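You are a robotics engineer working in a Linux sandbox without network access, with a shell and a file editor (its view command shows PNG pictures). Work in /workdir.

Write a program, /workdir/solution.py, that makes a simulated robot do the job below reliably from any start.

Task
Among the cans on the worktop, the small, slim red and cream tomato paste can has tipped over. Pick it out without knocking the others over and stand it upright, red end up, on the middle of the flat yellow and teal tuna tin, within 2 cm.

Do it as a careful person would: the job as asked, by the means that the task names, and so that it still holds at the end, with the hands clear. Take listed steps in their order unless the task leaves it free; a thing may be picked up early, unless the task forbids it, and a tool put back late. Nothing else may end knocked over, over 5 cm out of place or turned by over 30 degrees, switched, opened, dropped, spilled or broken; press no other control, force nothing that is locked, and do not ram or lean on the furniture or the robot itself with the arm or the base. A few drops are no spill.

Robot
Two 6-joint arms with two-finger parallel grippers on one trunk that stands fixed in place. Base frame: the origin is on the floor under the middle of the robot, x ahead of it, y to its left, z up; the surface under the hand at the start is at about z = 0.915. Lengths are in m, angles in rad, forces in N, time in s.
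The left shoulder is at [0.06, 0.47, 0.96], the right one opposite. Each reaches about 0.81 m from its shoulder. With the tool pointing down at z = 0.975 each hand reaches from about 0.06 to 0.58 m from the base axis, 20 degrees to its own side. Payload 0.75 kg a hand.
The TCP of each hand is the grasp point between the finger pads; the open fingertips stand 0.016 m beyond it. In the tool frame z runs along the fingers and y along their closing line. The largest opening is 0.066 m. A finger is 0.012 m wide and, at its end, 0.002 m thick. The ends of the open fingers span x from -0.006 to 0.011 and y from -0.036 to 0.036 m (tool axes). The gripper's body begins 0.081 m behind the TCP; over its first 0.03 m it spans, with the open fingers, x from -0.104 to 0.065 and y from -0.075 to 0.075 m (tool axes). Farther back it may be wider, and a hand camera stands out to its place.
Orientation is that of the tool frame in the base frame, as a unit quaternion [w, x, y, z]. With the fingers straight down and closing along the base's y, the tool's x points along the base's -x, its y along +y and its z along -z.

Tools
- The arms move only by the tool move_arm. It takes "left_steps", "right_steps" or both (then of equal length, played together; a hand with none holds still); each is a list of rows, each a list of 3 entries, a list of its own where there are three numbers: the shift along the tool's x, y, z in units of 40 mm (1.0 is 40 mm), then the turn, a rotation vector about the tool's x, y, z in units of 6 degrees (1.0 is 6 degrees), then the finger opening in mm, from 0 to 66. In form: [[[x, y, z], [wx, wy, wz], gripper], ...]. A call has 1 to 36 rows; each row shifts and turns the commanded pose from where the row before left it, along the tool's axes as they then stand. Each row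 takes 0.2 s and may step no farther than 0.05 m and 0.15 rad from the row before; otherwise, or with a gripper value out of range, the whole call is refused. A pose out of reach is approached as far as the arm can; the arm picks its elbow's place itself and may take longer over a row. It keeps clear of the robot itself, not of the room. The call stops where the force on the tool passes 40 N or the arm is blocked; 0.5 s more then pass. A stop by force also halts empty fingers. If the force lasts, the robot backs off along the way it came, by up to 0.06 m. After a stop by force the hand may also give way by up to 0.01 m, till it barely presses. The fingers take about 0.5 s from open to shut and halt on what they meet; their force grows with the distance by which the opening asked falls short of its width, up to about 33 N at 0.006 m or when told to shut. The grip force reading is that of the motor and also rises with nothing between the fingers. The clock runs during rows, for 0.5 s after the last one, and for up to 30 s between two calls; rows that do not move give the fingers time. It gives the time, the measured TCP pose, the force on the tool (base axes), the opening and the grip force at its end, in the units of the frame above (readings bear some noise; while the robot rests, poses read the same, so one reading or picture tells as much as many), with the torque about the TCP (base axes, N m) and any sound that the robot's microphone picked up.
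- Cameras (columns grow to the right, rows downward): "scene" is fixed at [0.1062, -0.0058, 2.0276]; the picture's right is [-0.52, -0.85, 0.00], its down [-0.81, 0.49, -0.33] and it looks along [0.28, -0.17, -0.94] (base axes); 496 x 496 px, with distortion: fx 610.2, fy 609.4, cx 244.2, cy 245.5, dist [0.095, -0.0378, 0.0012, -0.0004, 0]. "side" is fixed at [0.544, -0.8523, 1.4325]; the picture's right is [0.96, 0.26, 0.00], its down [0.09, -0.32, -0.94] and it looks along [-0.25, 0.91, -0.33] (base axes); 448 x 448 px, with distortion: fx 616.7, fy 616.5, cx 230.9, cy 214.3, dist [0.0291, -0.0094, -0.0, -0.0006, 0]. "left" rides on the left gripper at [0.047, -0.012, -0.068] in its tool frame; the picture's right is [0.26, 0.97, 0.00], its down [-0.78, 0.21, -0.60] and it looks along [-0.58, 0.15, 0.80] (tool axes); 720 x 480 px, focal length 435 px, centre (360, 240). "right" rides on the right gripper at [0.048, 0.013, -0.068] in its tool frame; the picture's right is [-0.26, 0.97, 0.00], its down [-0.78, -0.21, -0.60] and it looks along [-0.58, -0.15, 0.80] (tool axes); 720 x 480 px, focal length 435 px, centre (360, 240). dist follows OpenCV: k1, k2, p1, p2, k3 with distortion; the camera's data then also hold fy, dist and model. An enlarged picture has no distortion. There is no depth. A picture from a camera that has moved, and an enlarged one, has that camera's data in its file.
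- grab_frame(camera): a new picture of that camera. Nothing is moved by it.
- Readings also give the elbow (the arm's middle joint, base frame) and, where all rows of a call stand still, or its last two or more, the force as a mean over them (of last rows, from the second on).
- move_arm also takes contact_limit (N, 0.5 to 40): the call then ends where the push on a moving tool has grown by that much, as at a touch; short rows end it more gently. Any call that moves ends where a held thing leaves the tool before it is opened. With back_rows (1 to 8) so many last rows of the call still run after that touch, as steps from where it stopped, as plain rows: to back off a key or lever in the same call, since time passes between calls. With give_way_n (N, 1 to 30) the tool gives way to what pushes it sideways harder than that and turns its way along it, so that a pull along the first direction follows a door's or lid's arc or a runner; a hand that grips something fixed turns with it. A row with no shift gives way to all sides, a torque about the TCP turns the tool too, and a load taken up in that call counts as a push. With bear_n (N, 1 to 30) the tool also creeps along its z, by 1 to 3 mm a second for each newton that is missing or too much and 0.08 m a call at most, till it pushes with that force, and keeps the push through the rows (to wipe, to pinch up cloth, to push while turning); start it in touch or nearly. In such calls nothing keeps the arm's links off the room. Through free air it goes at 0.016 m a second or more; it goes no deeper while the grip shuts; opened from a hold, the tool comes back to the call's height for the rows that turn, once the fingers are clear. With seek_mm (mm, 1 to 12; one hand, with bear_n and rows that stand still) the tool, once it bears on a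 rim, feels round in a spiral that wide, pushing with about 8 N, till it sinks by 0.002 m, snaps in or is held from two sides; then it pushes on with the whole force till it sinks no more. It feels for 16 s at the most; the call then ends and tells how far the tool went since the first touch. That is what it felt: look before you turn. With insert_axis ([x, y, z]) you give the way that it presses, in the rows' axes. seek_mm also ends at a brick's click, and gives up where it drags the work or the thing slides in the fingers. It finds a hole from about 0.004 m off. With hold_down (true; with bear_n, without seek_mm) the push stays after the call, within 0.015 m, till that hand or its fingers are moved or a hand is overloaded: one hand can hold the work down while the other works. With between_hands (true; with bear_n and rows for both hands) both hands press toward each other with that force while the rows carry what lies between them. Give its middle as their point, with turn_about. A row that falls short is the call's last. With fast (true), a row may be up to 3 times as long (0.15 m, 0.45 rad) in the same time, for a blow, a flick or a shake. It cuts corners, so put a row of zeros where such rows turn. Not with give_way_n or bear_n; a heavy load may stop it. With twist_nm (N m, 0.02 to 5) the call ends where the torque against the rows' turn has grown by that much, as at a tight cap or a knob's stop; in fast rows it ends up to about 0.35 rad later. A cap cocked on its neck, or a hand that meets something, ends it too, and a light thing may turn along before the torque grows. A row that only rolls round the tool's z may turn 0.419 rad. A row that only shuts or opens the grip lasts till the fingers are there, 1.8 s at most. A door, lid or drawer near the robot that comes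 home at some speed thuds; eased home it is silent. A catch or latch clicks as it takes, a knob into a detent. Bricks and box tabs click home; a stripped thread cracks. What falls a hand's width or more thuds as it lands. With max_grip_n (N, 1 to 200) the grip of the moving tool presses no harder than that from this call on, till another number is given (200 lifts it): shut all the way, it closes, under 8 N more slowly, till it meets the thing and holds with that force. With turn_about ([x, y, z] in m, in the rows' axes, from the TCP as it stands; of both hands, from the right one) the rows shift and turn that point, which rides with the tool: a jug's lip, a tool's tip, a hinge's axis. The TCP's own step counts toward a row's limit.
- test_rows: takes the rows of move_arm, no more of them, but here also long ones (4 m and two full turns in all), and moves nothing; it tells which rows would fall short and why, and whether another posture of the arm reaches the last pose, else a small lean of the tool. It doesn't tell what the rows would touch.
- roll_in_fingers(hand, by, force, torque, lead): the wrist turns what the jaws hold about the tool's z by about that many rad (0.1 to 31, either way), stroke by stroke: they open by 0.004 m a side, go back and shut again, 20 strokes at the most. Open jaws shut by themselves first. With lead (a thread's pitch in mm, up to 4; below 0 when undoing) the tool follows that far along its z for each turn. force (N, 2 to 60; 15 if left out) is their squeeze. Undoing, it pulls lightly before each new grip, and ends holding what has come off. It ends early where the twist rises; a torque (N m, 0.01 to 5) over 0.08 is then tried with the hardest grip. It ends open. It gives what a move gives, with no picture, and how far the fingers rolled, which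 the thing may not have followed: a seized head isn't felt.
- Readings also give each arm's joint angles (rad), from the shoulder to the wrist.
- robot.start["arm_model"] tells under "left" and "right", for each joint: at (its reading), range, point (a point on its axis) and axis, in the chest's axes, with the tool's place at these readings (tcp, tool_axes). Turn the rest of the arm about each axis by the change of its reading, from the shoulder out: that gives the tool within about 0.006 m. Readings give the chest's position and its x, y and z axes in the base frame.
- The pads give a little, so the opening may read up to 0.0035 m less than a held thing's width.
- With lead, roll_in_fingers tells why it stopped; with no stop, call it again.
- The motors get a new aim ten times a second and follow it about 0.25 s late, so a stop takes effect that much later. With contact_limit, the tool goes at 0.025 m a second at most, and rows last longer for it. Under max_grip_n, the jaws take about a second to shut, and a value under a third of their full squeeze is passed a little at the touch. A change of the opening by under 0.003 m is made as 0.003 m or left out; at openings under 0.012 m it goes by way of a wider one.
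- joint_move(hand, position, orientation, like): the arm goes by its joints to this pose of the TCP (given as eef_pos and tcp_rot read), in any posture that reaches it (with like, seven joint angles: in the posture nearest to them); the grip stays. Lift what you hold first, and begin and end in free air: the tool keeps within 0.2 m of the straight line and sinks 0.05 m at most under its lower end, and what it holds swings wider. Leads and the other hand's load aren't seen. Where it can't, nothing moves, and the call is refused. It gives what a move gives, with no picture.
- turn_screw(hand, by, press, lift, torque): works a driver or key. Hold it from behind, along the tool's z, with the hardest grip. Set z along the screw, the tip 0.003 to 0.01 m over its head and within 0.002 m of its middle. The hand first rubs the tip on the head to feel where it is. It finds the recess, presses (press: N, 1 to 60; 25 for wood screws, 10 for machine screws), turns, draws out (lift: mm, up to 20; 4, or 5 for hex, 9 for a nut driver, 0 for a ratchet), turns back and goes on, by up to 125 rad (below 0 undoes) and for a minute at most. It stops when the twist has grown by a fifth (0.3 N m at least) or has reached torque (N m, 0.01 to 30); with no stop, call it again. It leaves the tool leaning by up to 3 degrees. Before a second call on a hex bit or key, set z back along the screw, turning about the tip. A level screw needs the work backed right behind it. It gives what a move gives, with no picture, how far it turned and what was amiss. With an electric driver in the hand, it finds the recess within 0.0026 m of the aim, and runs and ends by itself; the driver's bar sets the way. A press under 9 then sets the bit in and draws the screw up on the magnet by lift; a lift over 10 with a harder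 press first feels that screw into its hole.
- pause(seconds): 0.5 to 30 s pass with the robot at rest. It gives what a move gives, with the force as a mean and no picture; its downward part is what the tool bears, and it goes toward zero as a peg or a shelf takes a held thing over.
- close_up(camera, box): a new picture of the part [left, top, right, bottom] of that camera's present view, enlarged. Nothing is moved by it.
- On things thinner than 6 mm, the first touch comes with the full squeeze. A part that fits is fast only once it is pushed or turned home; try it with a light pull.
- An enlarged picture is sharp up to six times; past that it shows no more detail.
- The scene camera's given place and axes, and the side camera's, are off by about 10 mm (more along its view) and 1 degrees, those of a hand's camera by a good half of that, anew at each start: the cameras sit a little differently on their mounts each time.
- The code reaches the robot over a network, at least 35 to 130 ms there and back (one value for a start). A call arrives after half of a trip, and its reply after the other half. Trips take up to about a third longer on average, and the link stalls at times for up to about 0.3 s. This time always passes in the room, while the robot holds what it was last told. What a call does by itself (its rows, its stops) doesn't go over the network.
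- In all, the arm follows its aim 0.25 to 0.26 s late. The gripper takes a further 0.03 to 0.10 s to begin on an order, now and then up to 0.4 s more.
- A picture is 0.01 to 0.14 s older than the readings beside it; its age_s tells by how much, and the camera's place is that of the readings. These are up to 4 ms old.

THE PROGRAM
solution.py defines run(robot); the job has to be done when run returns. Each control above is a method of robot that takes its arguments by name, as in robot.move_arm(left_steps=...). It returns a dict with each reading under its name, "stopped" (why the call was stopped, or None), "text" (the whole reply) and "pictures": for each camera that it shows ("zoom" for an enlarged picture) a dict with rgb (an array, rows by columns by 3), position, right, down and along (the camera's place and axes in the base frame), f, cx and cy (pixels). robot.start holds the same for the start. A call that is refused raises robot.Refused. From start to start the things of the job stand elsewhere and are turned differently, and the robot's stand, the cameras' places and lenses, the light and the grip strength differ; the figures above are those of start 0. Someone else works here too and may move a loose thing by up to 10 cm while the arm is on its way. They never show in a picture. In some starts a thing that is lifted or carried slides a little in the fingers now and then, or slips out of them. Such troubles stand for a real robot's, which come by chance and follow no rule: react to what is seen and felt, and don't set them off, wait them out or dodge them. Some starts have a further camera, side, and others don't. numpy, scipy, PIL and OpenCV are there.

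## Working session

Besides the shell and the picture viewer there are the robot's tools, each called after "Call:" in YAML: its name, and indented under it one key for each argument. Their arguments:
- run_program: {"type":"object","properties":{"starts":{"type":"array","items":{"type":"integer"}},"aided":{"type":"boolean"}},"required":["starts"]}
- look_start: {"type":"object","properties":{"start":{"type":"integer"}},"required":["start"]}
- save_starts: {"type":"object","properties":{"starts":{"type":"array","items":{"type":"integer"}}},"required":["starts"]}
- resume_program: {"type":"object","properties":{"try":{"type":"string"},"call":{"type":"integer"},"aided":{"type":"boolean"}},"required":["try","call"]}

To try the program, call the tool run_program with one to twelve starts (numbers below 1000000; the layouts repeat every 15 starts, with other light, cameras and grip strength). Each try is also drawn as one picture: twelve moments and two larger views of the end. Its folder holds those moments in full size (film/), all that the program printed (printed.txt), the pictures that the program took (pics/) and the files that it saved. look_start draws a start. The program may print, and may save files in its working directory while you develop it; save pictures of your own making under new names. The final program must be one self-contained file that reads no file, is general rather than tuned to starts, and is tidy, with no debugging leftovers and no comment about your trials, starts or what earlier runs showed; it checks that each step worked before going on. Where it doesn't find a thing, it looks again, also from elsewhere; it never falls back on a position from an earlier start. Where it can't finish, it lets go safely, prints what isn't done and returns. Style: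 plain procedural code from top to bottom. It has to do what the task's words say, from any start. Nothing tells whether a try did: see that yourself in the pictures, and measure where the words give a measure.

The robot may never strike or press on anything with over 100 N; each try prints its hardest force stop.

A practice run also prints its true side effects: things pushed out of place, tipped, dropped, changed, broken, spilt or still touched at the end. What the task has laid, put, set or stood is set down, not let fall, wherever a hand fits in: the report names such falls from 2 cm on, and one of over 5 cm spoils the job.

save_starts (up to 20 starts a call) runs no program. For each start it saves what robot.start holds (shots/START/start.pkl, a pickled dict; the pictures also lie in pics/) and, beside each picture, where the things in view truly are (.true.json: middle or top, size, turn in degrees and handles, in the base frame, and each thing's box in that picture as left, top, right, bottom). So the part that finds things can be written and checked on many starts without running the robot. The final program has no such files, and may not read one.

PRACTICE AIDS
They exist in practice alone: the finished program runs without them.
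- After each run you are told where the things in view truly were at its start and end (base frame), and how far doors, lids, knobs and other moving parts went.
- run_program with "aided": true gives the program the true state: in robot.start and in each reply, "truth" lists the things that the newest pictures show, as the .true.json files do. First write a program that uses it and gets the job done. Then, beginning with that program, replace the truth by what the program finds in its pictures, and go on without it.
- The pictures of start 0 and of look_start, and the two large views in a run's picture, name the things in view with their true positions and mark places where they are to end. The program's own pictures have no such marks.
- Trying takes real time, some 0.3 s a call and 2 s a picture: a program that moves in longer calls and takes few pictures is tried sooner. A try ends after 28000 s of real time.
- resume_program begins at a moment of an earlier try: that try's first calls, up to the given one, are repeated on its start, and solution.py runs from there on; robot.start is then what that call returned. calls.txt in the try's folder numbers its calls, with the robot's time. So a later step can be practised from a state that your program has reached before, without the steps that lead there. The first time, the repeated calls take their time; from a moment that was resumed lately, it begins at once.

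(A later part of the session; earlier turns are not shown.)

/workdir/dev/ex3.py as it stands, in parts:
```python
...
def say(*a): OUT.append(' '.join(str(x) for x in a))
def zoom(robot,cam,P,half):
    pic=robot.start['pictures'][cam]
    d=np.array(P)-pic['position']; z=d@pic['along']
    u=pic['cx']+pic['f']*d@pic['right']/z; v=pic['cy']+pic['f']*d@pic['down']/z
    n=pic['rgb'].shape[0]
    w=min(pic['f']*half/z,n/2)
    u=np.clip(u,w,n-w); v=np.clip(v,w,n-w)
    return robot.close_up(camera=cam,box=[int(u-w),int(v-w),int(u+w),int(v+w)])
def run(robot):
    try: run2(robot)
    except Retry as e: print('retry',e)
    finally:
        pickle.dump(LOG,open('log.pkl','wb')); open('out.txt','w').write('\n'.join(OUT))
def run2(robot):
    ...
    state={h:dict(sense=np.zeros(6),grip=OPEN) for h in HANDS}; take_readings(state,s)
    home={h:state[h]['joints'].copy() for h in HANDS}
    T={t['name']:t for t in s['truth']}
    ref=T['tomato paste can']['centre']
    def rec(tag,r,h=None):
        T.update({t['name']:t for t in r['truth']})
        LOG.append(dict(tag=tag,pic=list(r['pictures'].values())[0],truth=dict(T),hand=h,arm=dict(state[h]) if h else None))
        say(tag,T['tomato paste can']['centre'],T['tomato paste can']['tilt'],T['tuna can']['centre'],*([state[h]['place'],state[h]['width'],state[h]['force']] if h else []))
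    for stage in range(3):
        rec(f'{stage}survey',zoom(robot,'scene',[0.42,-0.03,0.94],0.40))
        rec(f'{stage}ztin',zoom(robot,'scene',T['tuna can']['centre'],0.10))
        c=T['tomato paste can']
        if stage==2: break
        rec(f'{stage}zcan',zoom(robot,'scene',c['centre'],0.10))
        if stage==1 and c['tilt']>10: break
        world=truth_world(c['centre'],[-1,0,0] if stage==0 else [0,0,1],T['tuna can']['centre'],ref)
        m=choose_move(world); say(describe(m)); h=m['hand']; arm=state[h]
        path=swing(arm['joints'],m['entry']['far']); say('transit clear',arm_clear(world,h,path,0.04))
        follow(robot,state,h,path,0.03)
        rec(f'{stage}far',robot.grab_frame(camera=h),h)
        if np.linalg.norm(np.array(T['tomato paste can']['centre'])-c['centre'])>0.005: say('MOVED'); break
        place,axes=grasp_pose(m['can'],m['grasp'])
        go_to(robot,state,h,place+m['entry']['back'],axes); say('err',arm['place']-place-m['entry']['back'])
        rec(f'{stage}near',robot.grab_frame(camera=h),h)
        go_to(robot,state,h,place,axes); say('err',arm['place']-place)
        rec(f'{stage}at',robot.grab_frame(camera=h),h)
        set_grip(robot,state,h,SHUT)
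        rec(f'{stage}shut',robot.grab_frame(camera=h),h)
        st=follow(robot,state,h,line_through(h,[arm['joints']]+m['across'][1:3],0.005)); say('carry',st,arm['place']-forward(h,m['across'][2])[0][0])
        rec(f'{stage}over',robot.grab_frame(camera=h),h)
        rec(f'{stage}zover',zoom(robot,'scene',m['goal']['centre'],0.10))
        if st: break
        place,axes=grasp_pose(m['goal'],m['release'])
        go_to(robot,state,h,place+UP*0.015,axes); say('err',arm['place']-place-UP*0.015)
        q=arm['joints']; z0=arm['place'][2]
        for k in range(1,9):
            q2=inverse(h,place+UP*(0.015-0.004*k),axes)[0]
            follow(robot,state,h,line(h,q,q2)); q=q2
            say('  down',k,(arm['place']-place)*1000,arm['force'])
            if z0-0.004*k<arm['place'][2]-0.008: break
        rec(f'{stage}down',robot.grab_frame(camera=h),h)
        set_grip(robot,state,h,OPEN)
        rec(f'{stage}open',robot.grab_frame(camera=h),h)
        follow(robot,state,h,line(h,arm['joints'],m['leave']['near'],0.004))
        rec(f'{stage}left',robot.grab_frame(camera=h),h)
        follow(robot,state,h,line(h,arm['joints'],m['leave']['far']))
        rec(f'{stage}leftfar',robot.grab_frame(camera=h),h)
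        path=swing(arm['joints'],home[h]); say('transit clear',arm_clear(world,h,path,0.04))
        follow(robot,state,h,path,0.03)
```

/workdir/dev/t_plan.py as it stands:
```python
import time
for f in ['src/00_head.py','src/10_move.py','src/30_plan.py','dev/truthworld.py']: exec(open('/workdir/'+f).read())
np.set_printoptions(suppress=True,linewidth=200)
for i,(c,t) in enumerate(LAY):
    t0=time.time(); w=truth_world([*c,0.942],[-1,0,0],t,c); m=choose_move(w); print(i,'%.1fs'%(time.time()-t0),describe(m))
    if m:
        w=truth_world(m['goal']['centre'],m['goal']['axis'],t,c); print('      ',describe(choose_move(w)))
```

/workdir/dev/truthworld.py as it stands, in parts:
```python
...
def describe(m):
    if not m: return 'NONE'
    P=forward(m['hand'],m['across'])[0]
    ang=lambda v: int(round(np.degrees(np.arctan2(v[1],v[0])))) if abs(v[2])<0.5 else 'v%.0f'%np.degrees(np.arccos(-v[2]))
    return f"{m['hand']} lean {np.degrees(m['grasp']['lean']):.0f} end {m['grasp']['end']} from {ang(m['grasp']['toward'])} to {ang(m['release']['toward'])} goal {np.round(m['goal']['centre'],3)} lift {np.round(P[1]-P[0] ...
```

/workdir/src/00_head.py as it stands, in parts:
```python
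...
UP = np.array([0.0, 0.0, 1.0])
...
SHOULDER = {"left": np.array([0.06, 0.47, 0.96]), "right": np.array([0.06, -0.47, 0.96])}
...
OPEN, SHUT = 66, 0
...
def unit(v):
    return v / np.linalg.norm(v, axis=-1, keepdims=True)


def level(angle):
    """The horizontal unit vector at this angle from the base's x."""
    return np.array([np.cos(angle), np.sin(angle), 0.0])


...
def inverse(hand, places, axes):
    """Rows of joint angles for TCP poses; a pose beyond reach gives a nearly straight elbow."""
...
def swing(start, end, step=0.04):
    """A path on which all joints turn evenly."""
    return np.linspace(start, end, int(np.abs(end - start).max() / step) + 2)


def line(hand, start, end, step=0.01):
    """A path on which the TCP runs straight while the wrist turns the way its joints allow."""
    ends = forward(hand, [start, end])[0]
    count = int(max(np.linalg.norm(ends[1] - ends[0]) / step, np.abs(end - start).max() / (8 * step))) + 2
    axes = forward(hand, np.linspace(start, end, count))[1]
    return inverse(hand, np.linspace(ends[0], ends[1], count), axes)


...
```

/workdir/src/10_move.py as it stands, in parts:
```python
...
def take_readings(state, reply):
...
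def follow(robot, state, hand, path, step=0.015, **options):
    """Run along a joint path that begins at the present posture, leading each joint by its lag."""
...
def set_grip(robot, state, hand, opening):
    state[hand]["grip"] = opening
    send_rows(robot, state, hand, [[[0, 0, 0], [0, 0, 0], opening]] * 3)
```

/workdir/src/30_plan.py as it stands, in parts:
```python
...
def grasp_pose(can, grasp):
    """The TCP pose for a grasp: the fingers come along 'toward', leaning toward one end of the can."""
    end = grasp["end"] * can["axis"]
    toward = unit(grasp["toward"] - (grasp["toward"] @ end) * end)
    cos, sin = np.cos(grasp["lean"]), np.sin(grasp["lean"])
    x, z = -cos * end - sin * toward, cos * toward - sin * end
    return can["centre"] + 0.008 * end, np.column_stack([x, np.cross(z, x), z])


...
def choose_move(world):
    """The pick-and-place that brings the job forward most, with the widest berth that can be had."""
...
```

View /workdir/pics/m.png

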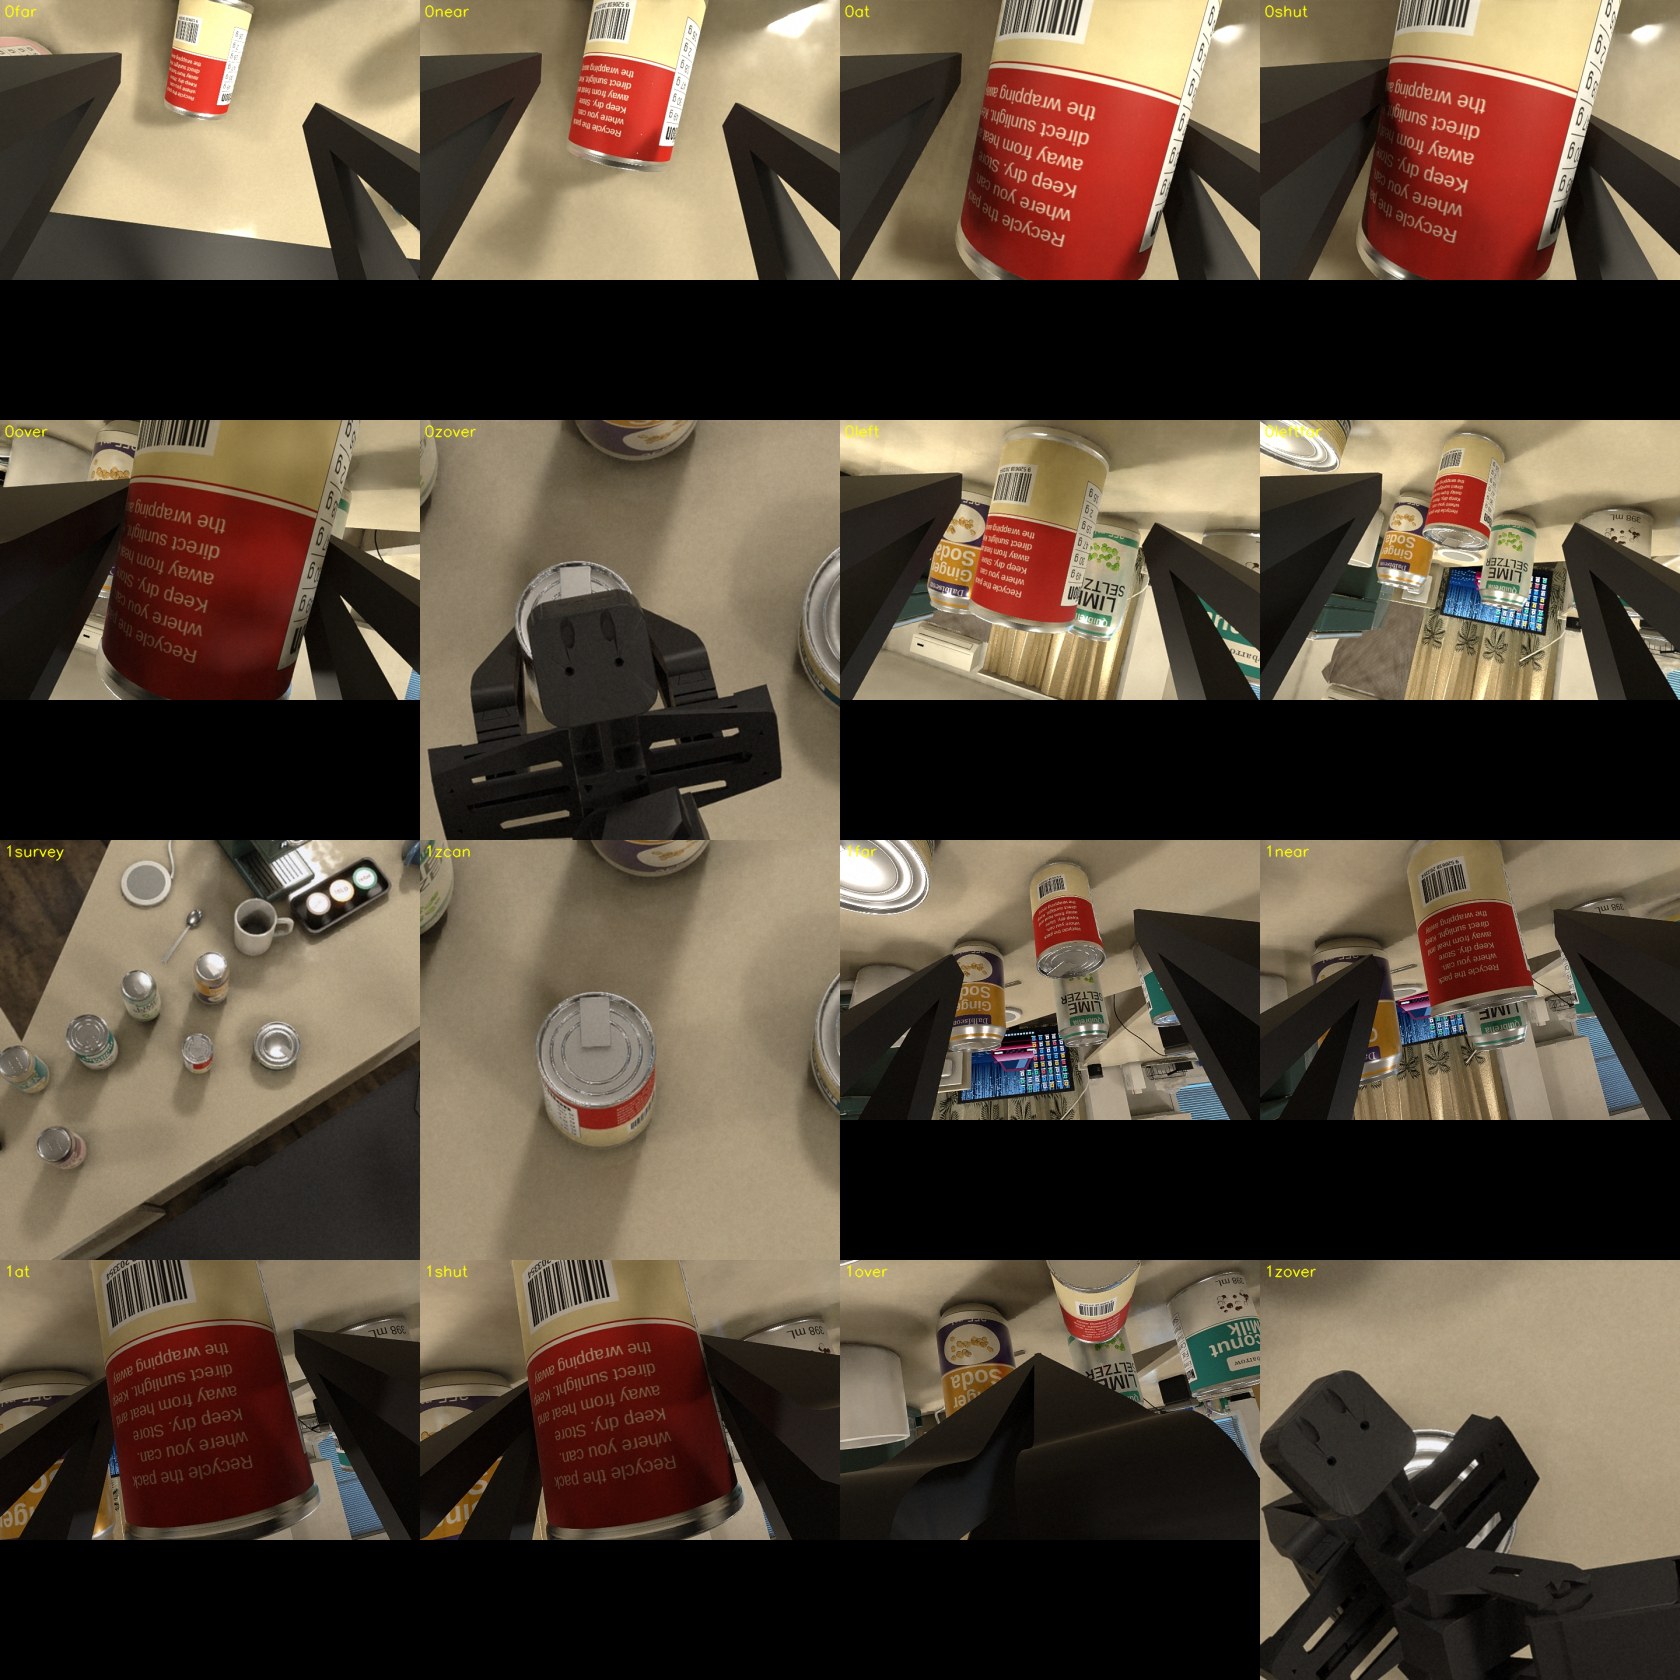

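```bash
cd /workdir && python3 - <<'EOF'
s=open('dev/ex3.py').read()
s=s.replace("for stage in range(3):","for stage in range(6):")
s=s.replace("        if stage==2: break\n","        if stage==5 or (c['tilt']<10 and c['centre'][2]>0.98): break\n")
s=s.replace("        if stage==1 and c['tilt']>10: break\n","        if stage and 'side' in s['pictures']: rec(f'{stage}side',zoom(robot,'side',c['centre'],0.10))\n")
s=s.replace("[-1,0,0] if stage==0 else [0,0,1]","level(np.radians(c['yaw']-90)) if 45<c['tilt']<135 else UP*np.sign(90-c['tilt'])")
s=s.replace("m=choose_move(world); say(describe(m)); h","m=choose_move(world); say(describe(m))\n        if not m: break\n        h")
s=s.replace("say('MOVED'); break","say('MOVED'); follow(robot,state,h,swing(arm['joints'],home[h]),0.03); continue")
s=s.replace("        if st: break\n","""        if st:
            set_grip(robot,state,h,OPEN); follow(robot,state,h,line(h,arm['joints'],inverse(h,arm['place']+UP*0.08+0.05*unit(SHOULDER[h]-arm['place']),arm['axes'])[0])); follow(robot,state,h,swing(arm['joints'],home[h]),0.03); continue
""")
s=s.replace("        rec(f'{stage}at',robot.grab_frame(camera=h),h)\n","")
s=s.replace("        rec(f'{stage}down',robot.grab_frame(camera=h),h)\n","")
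s=s.replace("        rec(f'{stage}open',robot.grab_frame(camera=h),h)\n","")
s=s.replace("T['tomato paste can']['tilt'],T[","T['tomato paste can']['tilt'],T['tomato paste can']['yaw'],T[")
s=s.replace("say(tag,","say(tag,'t=%.0f'%state['t'],")
s=s.replace("    home=","    state['t']=0\n    home=",1)
s=s.replace("def run(robot):","_tr=take_readings\ndef take_readings(state,r):\n    _tr(state,r); state['t']=r['time']\ndef run(robot):")
open('dev/ex3.py','w').write(s)
s=open('src/30_plan.py').read()
s=s.replace('return can["centre"] + 0.008 * end, np','return can["centre"] + 0.008 * end + 0.003 * toward, np')
open('src/30_plan.py','w').write(s)
EOF
python3 dev/t_plan.py | cut -c1-110; cat src/00_head.py src/10_move.py src/30_plan.py dev/truthworld.py dev/ex3.py > solution.py
```

```text
0 0.1s left lean 32 end 1 from v10 to -16 goal [0.425 0.025 0.958] lift [-0.021  0.006  0.051] q [ 1.   0.7  1
       right lean 45 end 1.0 from 19 to 19 goal [ 0.464 -0.099  0.998] lift [-0.027 -0.009  0.065] q [ 1.1  0.
1 0.1s left lean 32 end 1 from v0 to -22 goal [ 0.4   -0.05   0.958] lift [-0.021 -0.     0.051] q [ 1.   0.4 
       right lean 45 end 1.0 from 16 to 16 goal [ 0.341 -0.18   0.998] lift [-0.027 -0.008  0.065] q [ 1.1  0.
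2 0.1s left lean 32 end 1 from v0 to -24 goal [ 0.375 -0.05   0.958] lift [-0.021  0.     0.052] q [ 1.   0.5 
       right lean 45 end 1.0 from 18 to 18 goal [ 0.317 -0.191  0.998] lift [-0.027 -0.009  0.065] q [ 1.1  0.
3 0.1s left lean 32 end 1 from v0 to -19 goal [0.325 0.1   0.958] lift [-0.021  0.     0.052] q [ 1.   0.5  1.
       left lean 45 end 1.0 from -19 to -19 goal [ 0.341 -0.05   0.998] lift [-0.027  0.009  0.065] q [ 1.2  0
4 0.1s left lean 32 end 1 from v0 to -14 goal [0.45  0.025 0.958] lift [-0.021 -0.     0.052] q [ 0.9  0.5  1.
       right lean 45 end 1.0 from 17 to 17 goal [ 0.46  -0.133  0.998] lift [-0.027 -0.008  0.065] q [ 1.1  0.
5 9.1s left lean 32 end 1 from v0 to -5 goal [ 0.425 -0.05   0.958] lift [-0.021  0.021  0.051] q [ 1.   0.4  
       right lean 45 end 1.0 from 14 to 14 goal [0.336 0.053 0.998] lift [-0.027 -0.007  0.065] q [ 1.   0.4  
6 0.1s left lean 32 end 1 from v0 to -23 goal [ 0.375 -0.025  0.958] lift [-0.021  0.     0.052] q [ 1.   0.4 
       right lean 45 end 1.0 from 20 to 20 goal [ 0.344 -0.163  0.998] lift [-0.027 -0.01   0.065] q [ 1.1  0.
7 0.1s left lean 32 end 1 from v0 to -23 goal [ 0.375 -0.025  0.958] lift [-0.021  0.     0.052] q [ 1.   0.5 
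       right lean 45 end 1.0 from 20 to 20 goal [ 0.336 -0.16   0.998] lift [-0.027 -0.01   0.065] q [ 1.1  0.
8 0.1s left lean 32 end 1 from v0 to -18 goal [0.375 0.05  0.958] lift [-0.021  0.     0.052] q [ 1.   0.5  1.
       left lean 45 end 1.0 from -18 to -18 goal [ 0.342 -0.087  0.998] lift [-0.027  0.009  0.065] q [ 1.1  0
9 0.5s left lean 32 end 1 from v10 to -19 goal [0.35  0.075 0.958] lift [-0.021  0.006  0.126] q [ 1.   0.7  1
       left lean 45 end 1.0 from -19 to -19 goal [ 0.391 -0.053  0.998] lift [-0.027  0.009  0.065] q [ 1.1  0
10 0.1s left lean 32 end 1 from v0 to -18 goal [ 0.45  -0.05   0.958] lift [-0.021 -0.     0.052] q [ 0.9  0.6
       right lean 45 end 1.0 from 12 to 12 goal [ 0.428 -0.203  0.998] lift [-0.028 -0.006  0.065] q [ 1.   0.
11 0.1s left lean 32 end 1 from v0 to -4 goal [0.4   0.    0.958] lift [-0.021  0.     0.052] q [ 1.1  0.7  1.
       left lean 45 end 1.0 from -4 to -4 goal [ 0.277 -0.079  0.998] lift [-0.028  0.002  0.065] q [ 1.2  0.6
12 0.1s left lean 32 end 1 from v0 to -15 goal [0.45  0.    0.958] lift [-0.021 -0.     0.052] q [ 0.9  0.5  1
       right lean 45 end 1.0 from 15 to 15 goal [ 0.436 -0.161  0.998] lift [-0.027 -0.007  0.065] q [ 1.   0.
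13 0.1s left lean 32 end 1 from v0 to -23 goal [ 0.375 -0.025  0.958] lift [-0.021  0.     0.052] q [ 1.   0.4
       right lean 45 end 1.0 from 20 to 20 goal [ 0.345 -0.169  0.998] lift [-0.027 -0.01   0.065] q [ 1.1  0.
14 0.1s left lean 32 end 1 from v0 to -24 goal [ 0.4   -0.1    0.958] lift [-0.021  0.     0.052] q [ 1.   0.5
       right lean 45 end 1.0 from 12 to 12 goal [ 0.408 -0.243  0.998] lift [-0.028 -0.006  0.065] q [ 1.   0.
```

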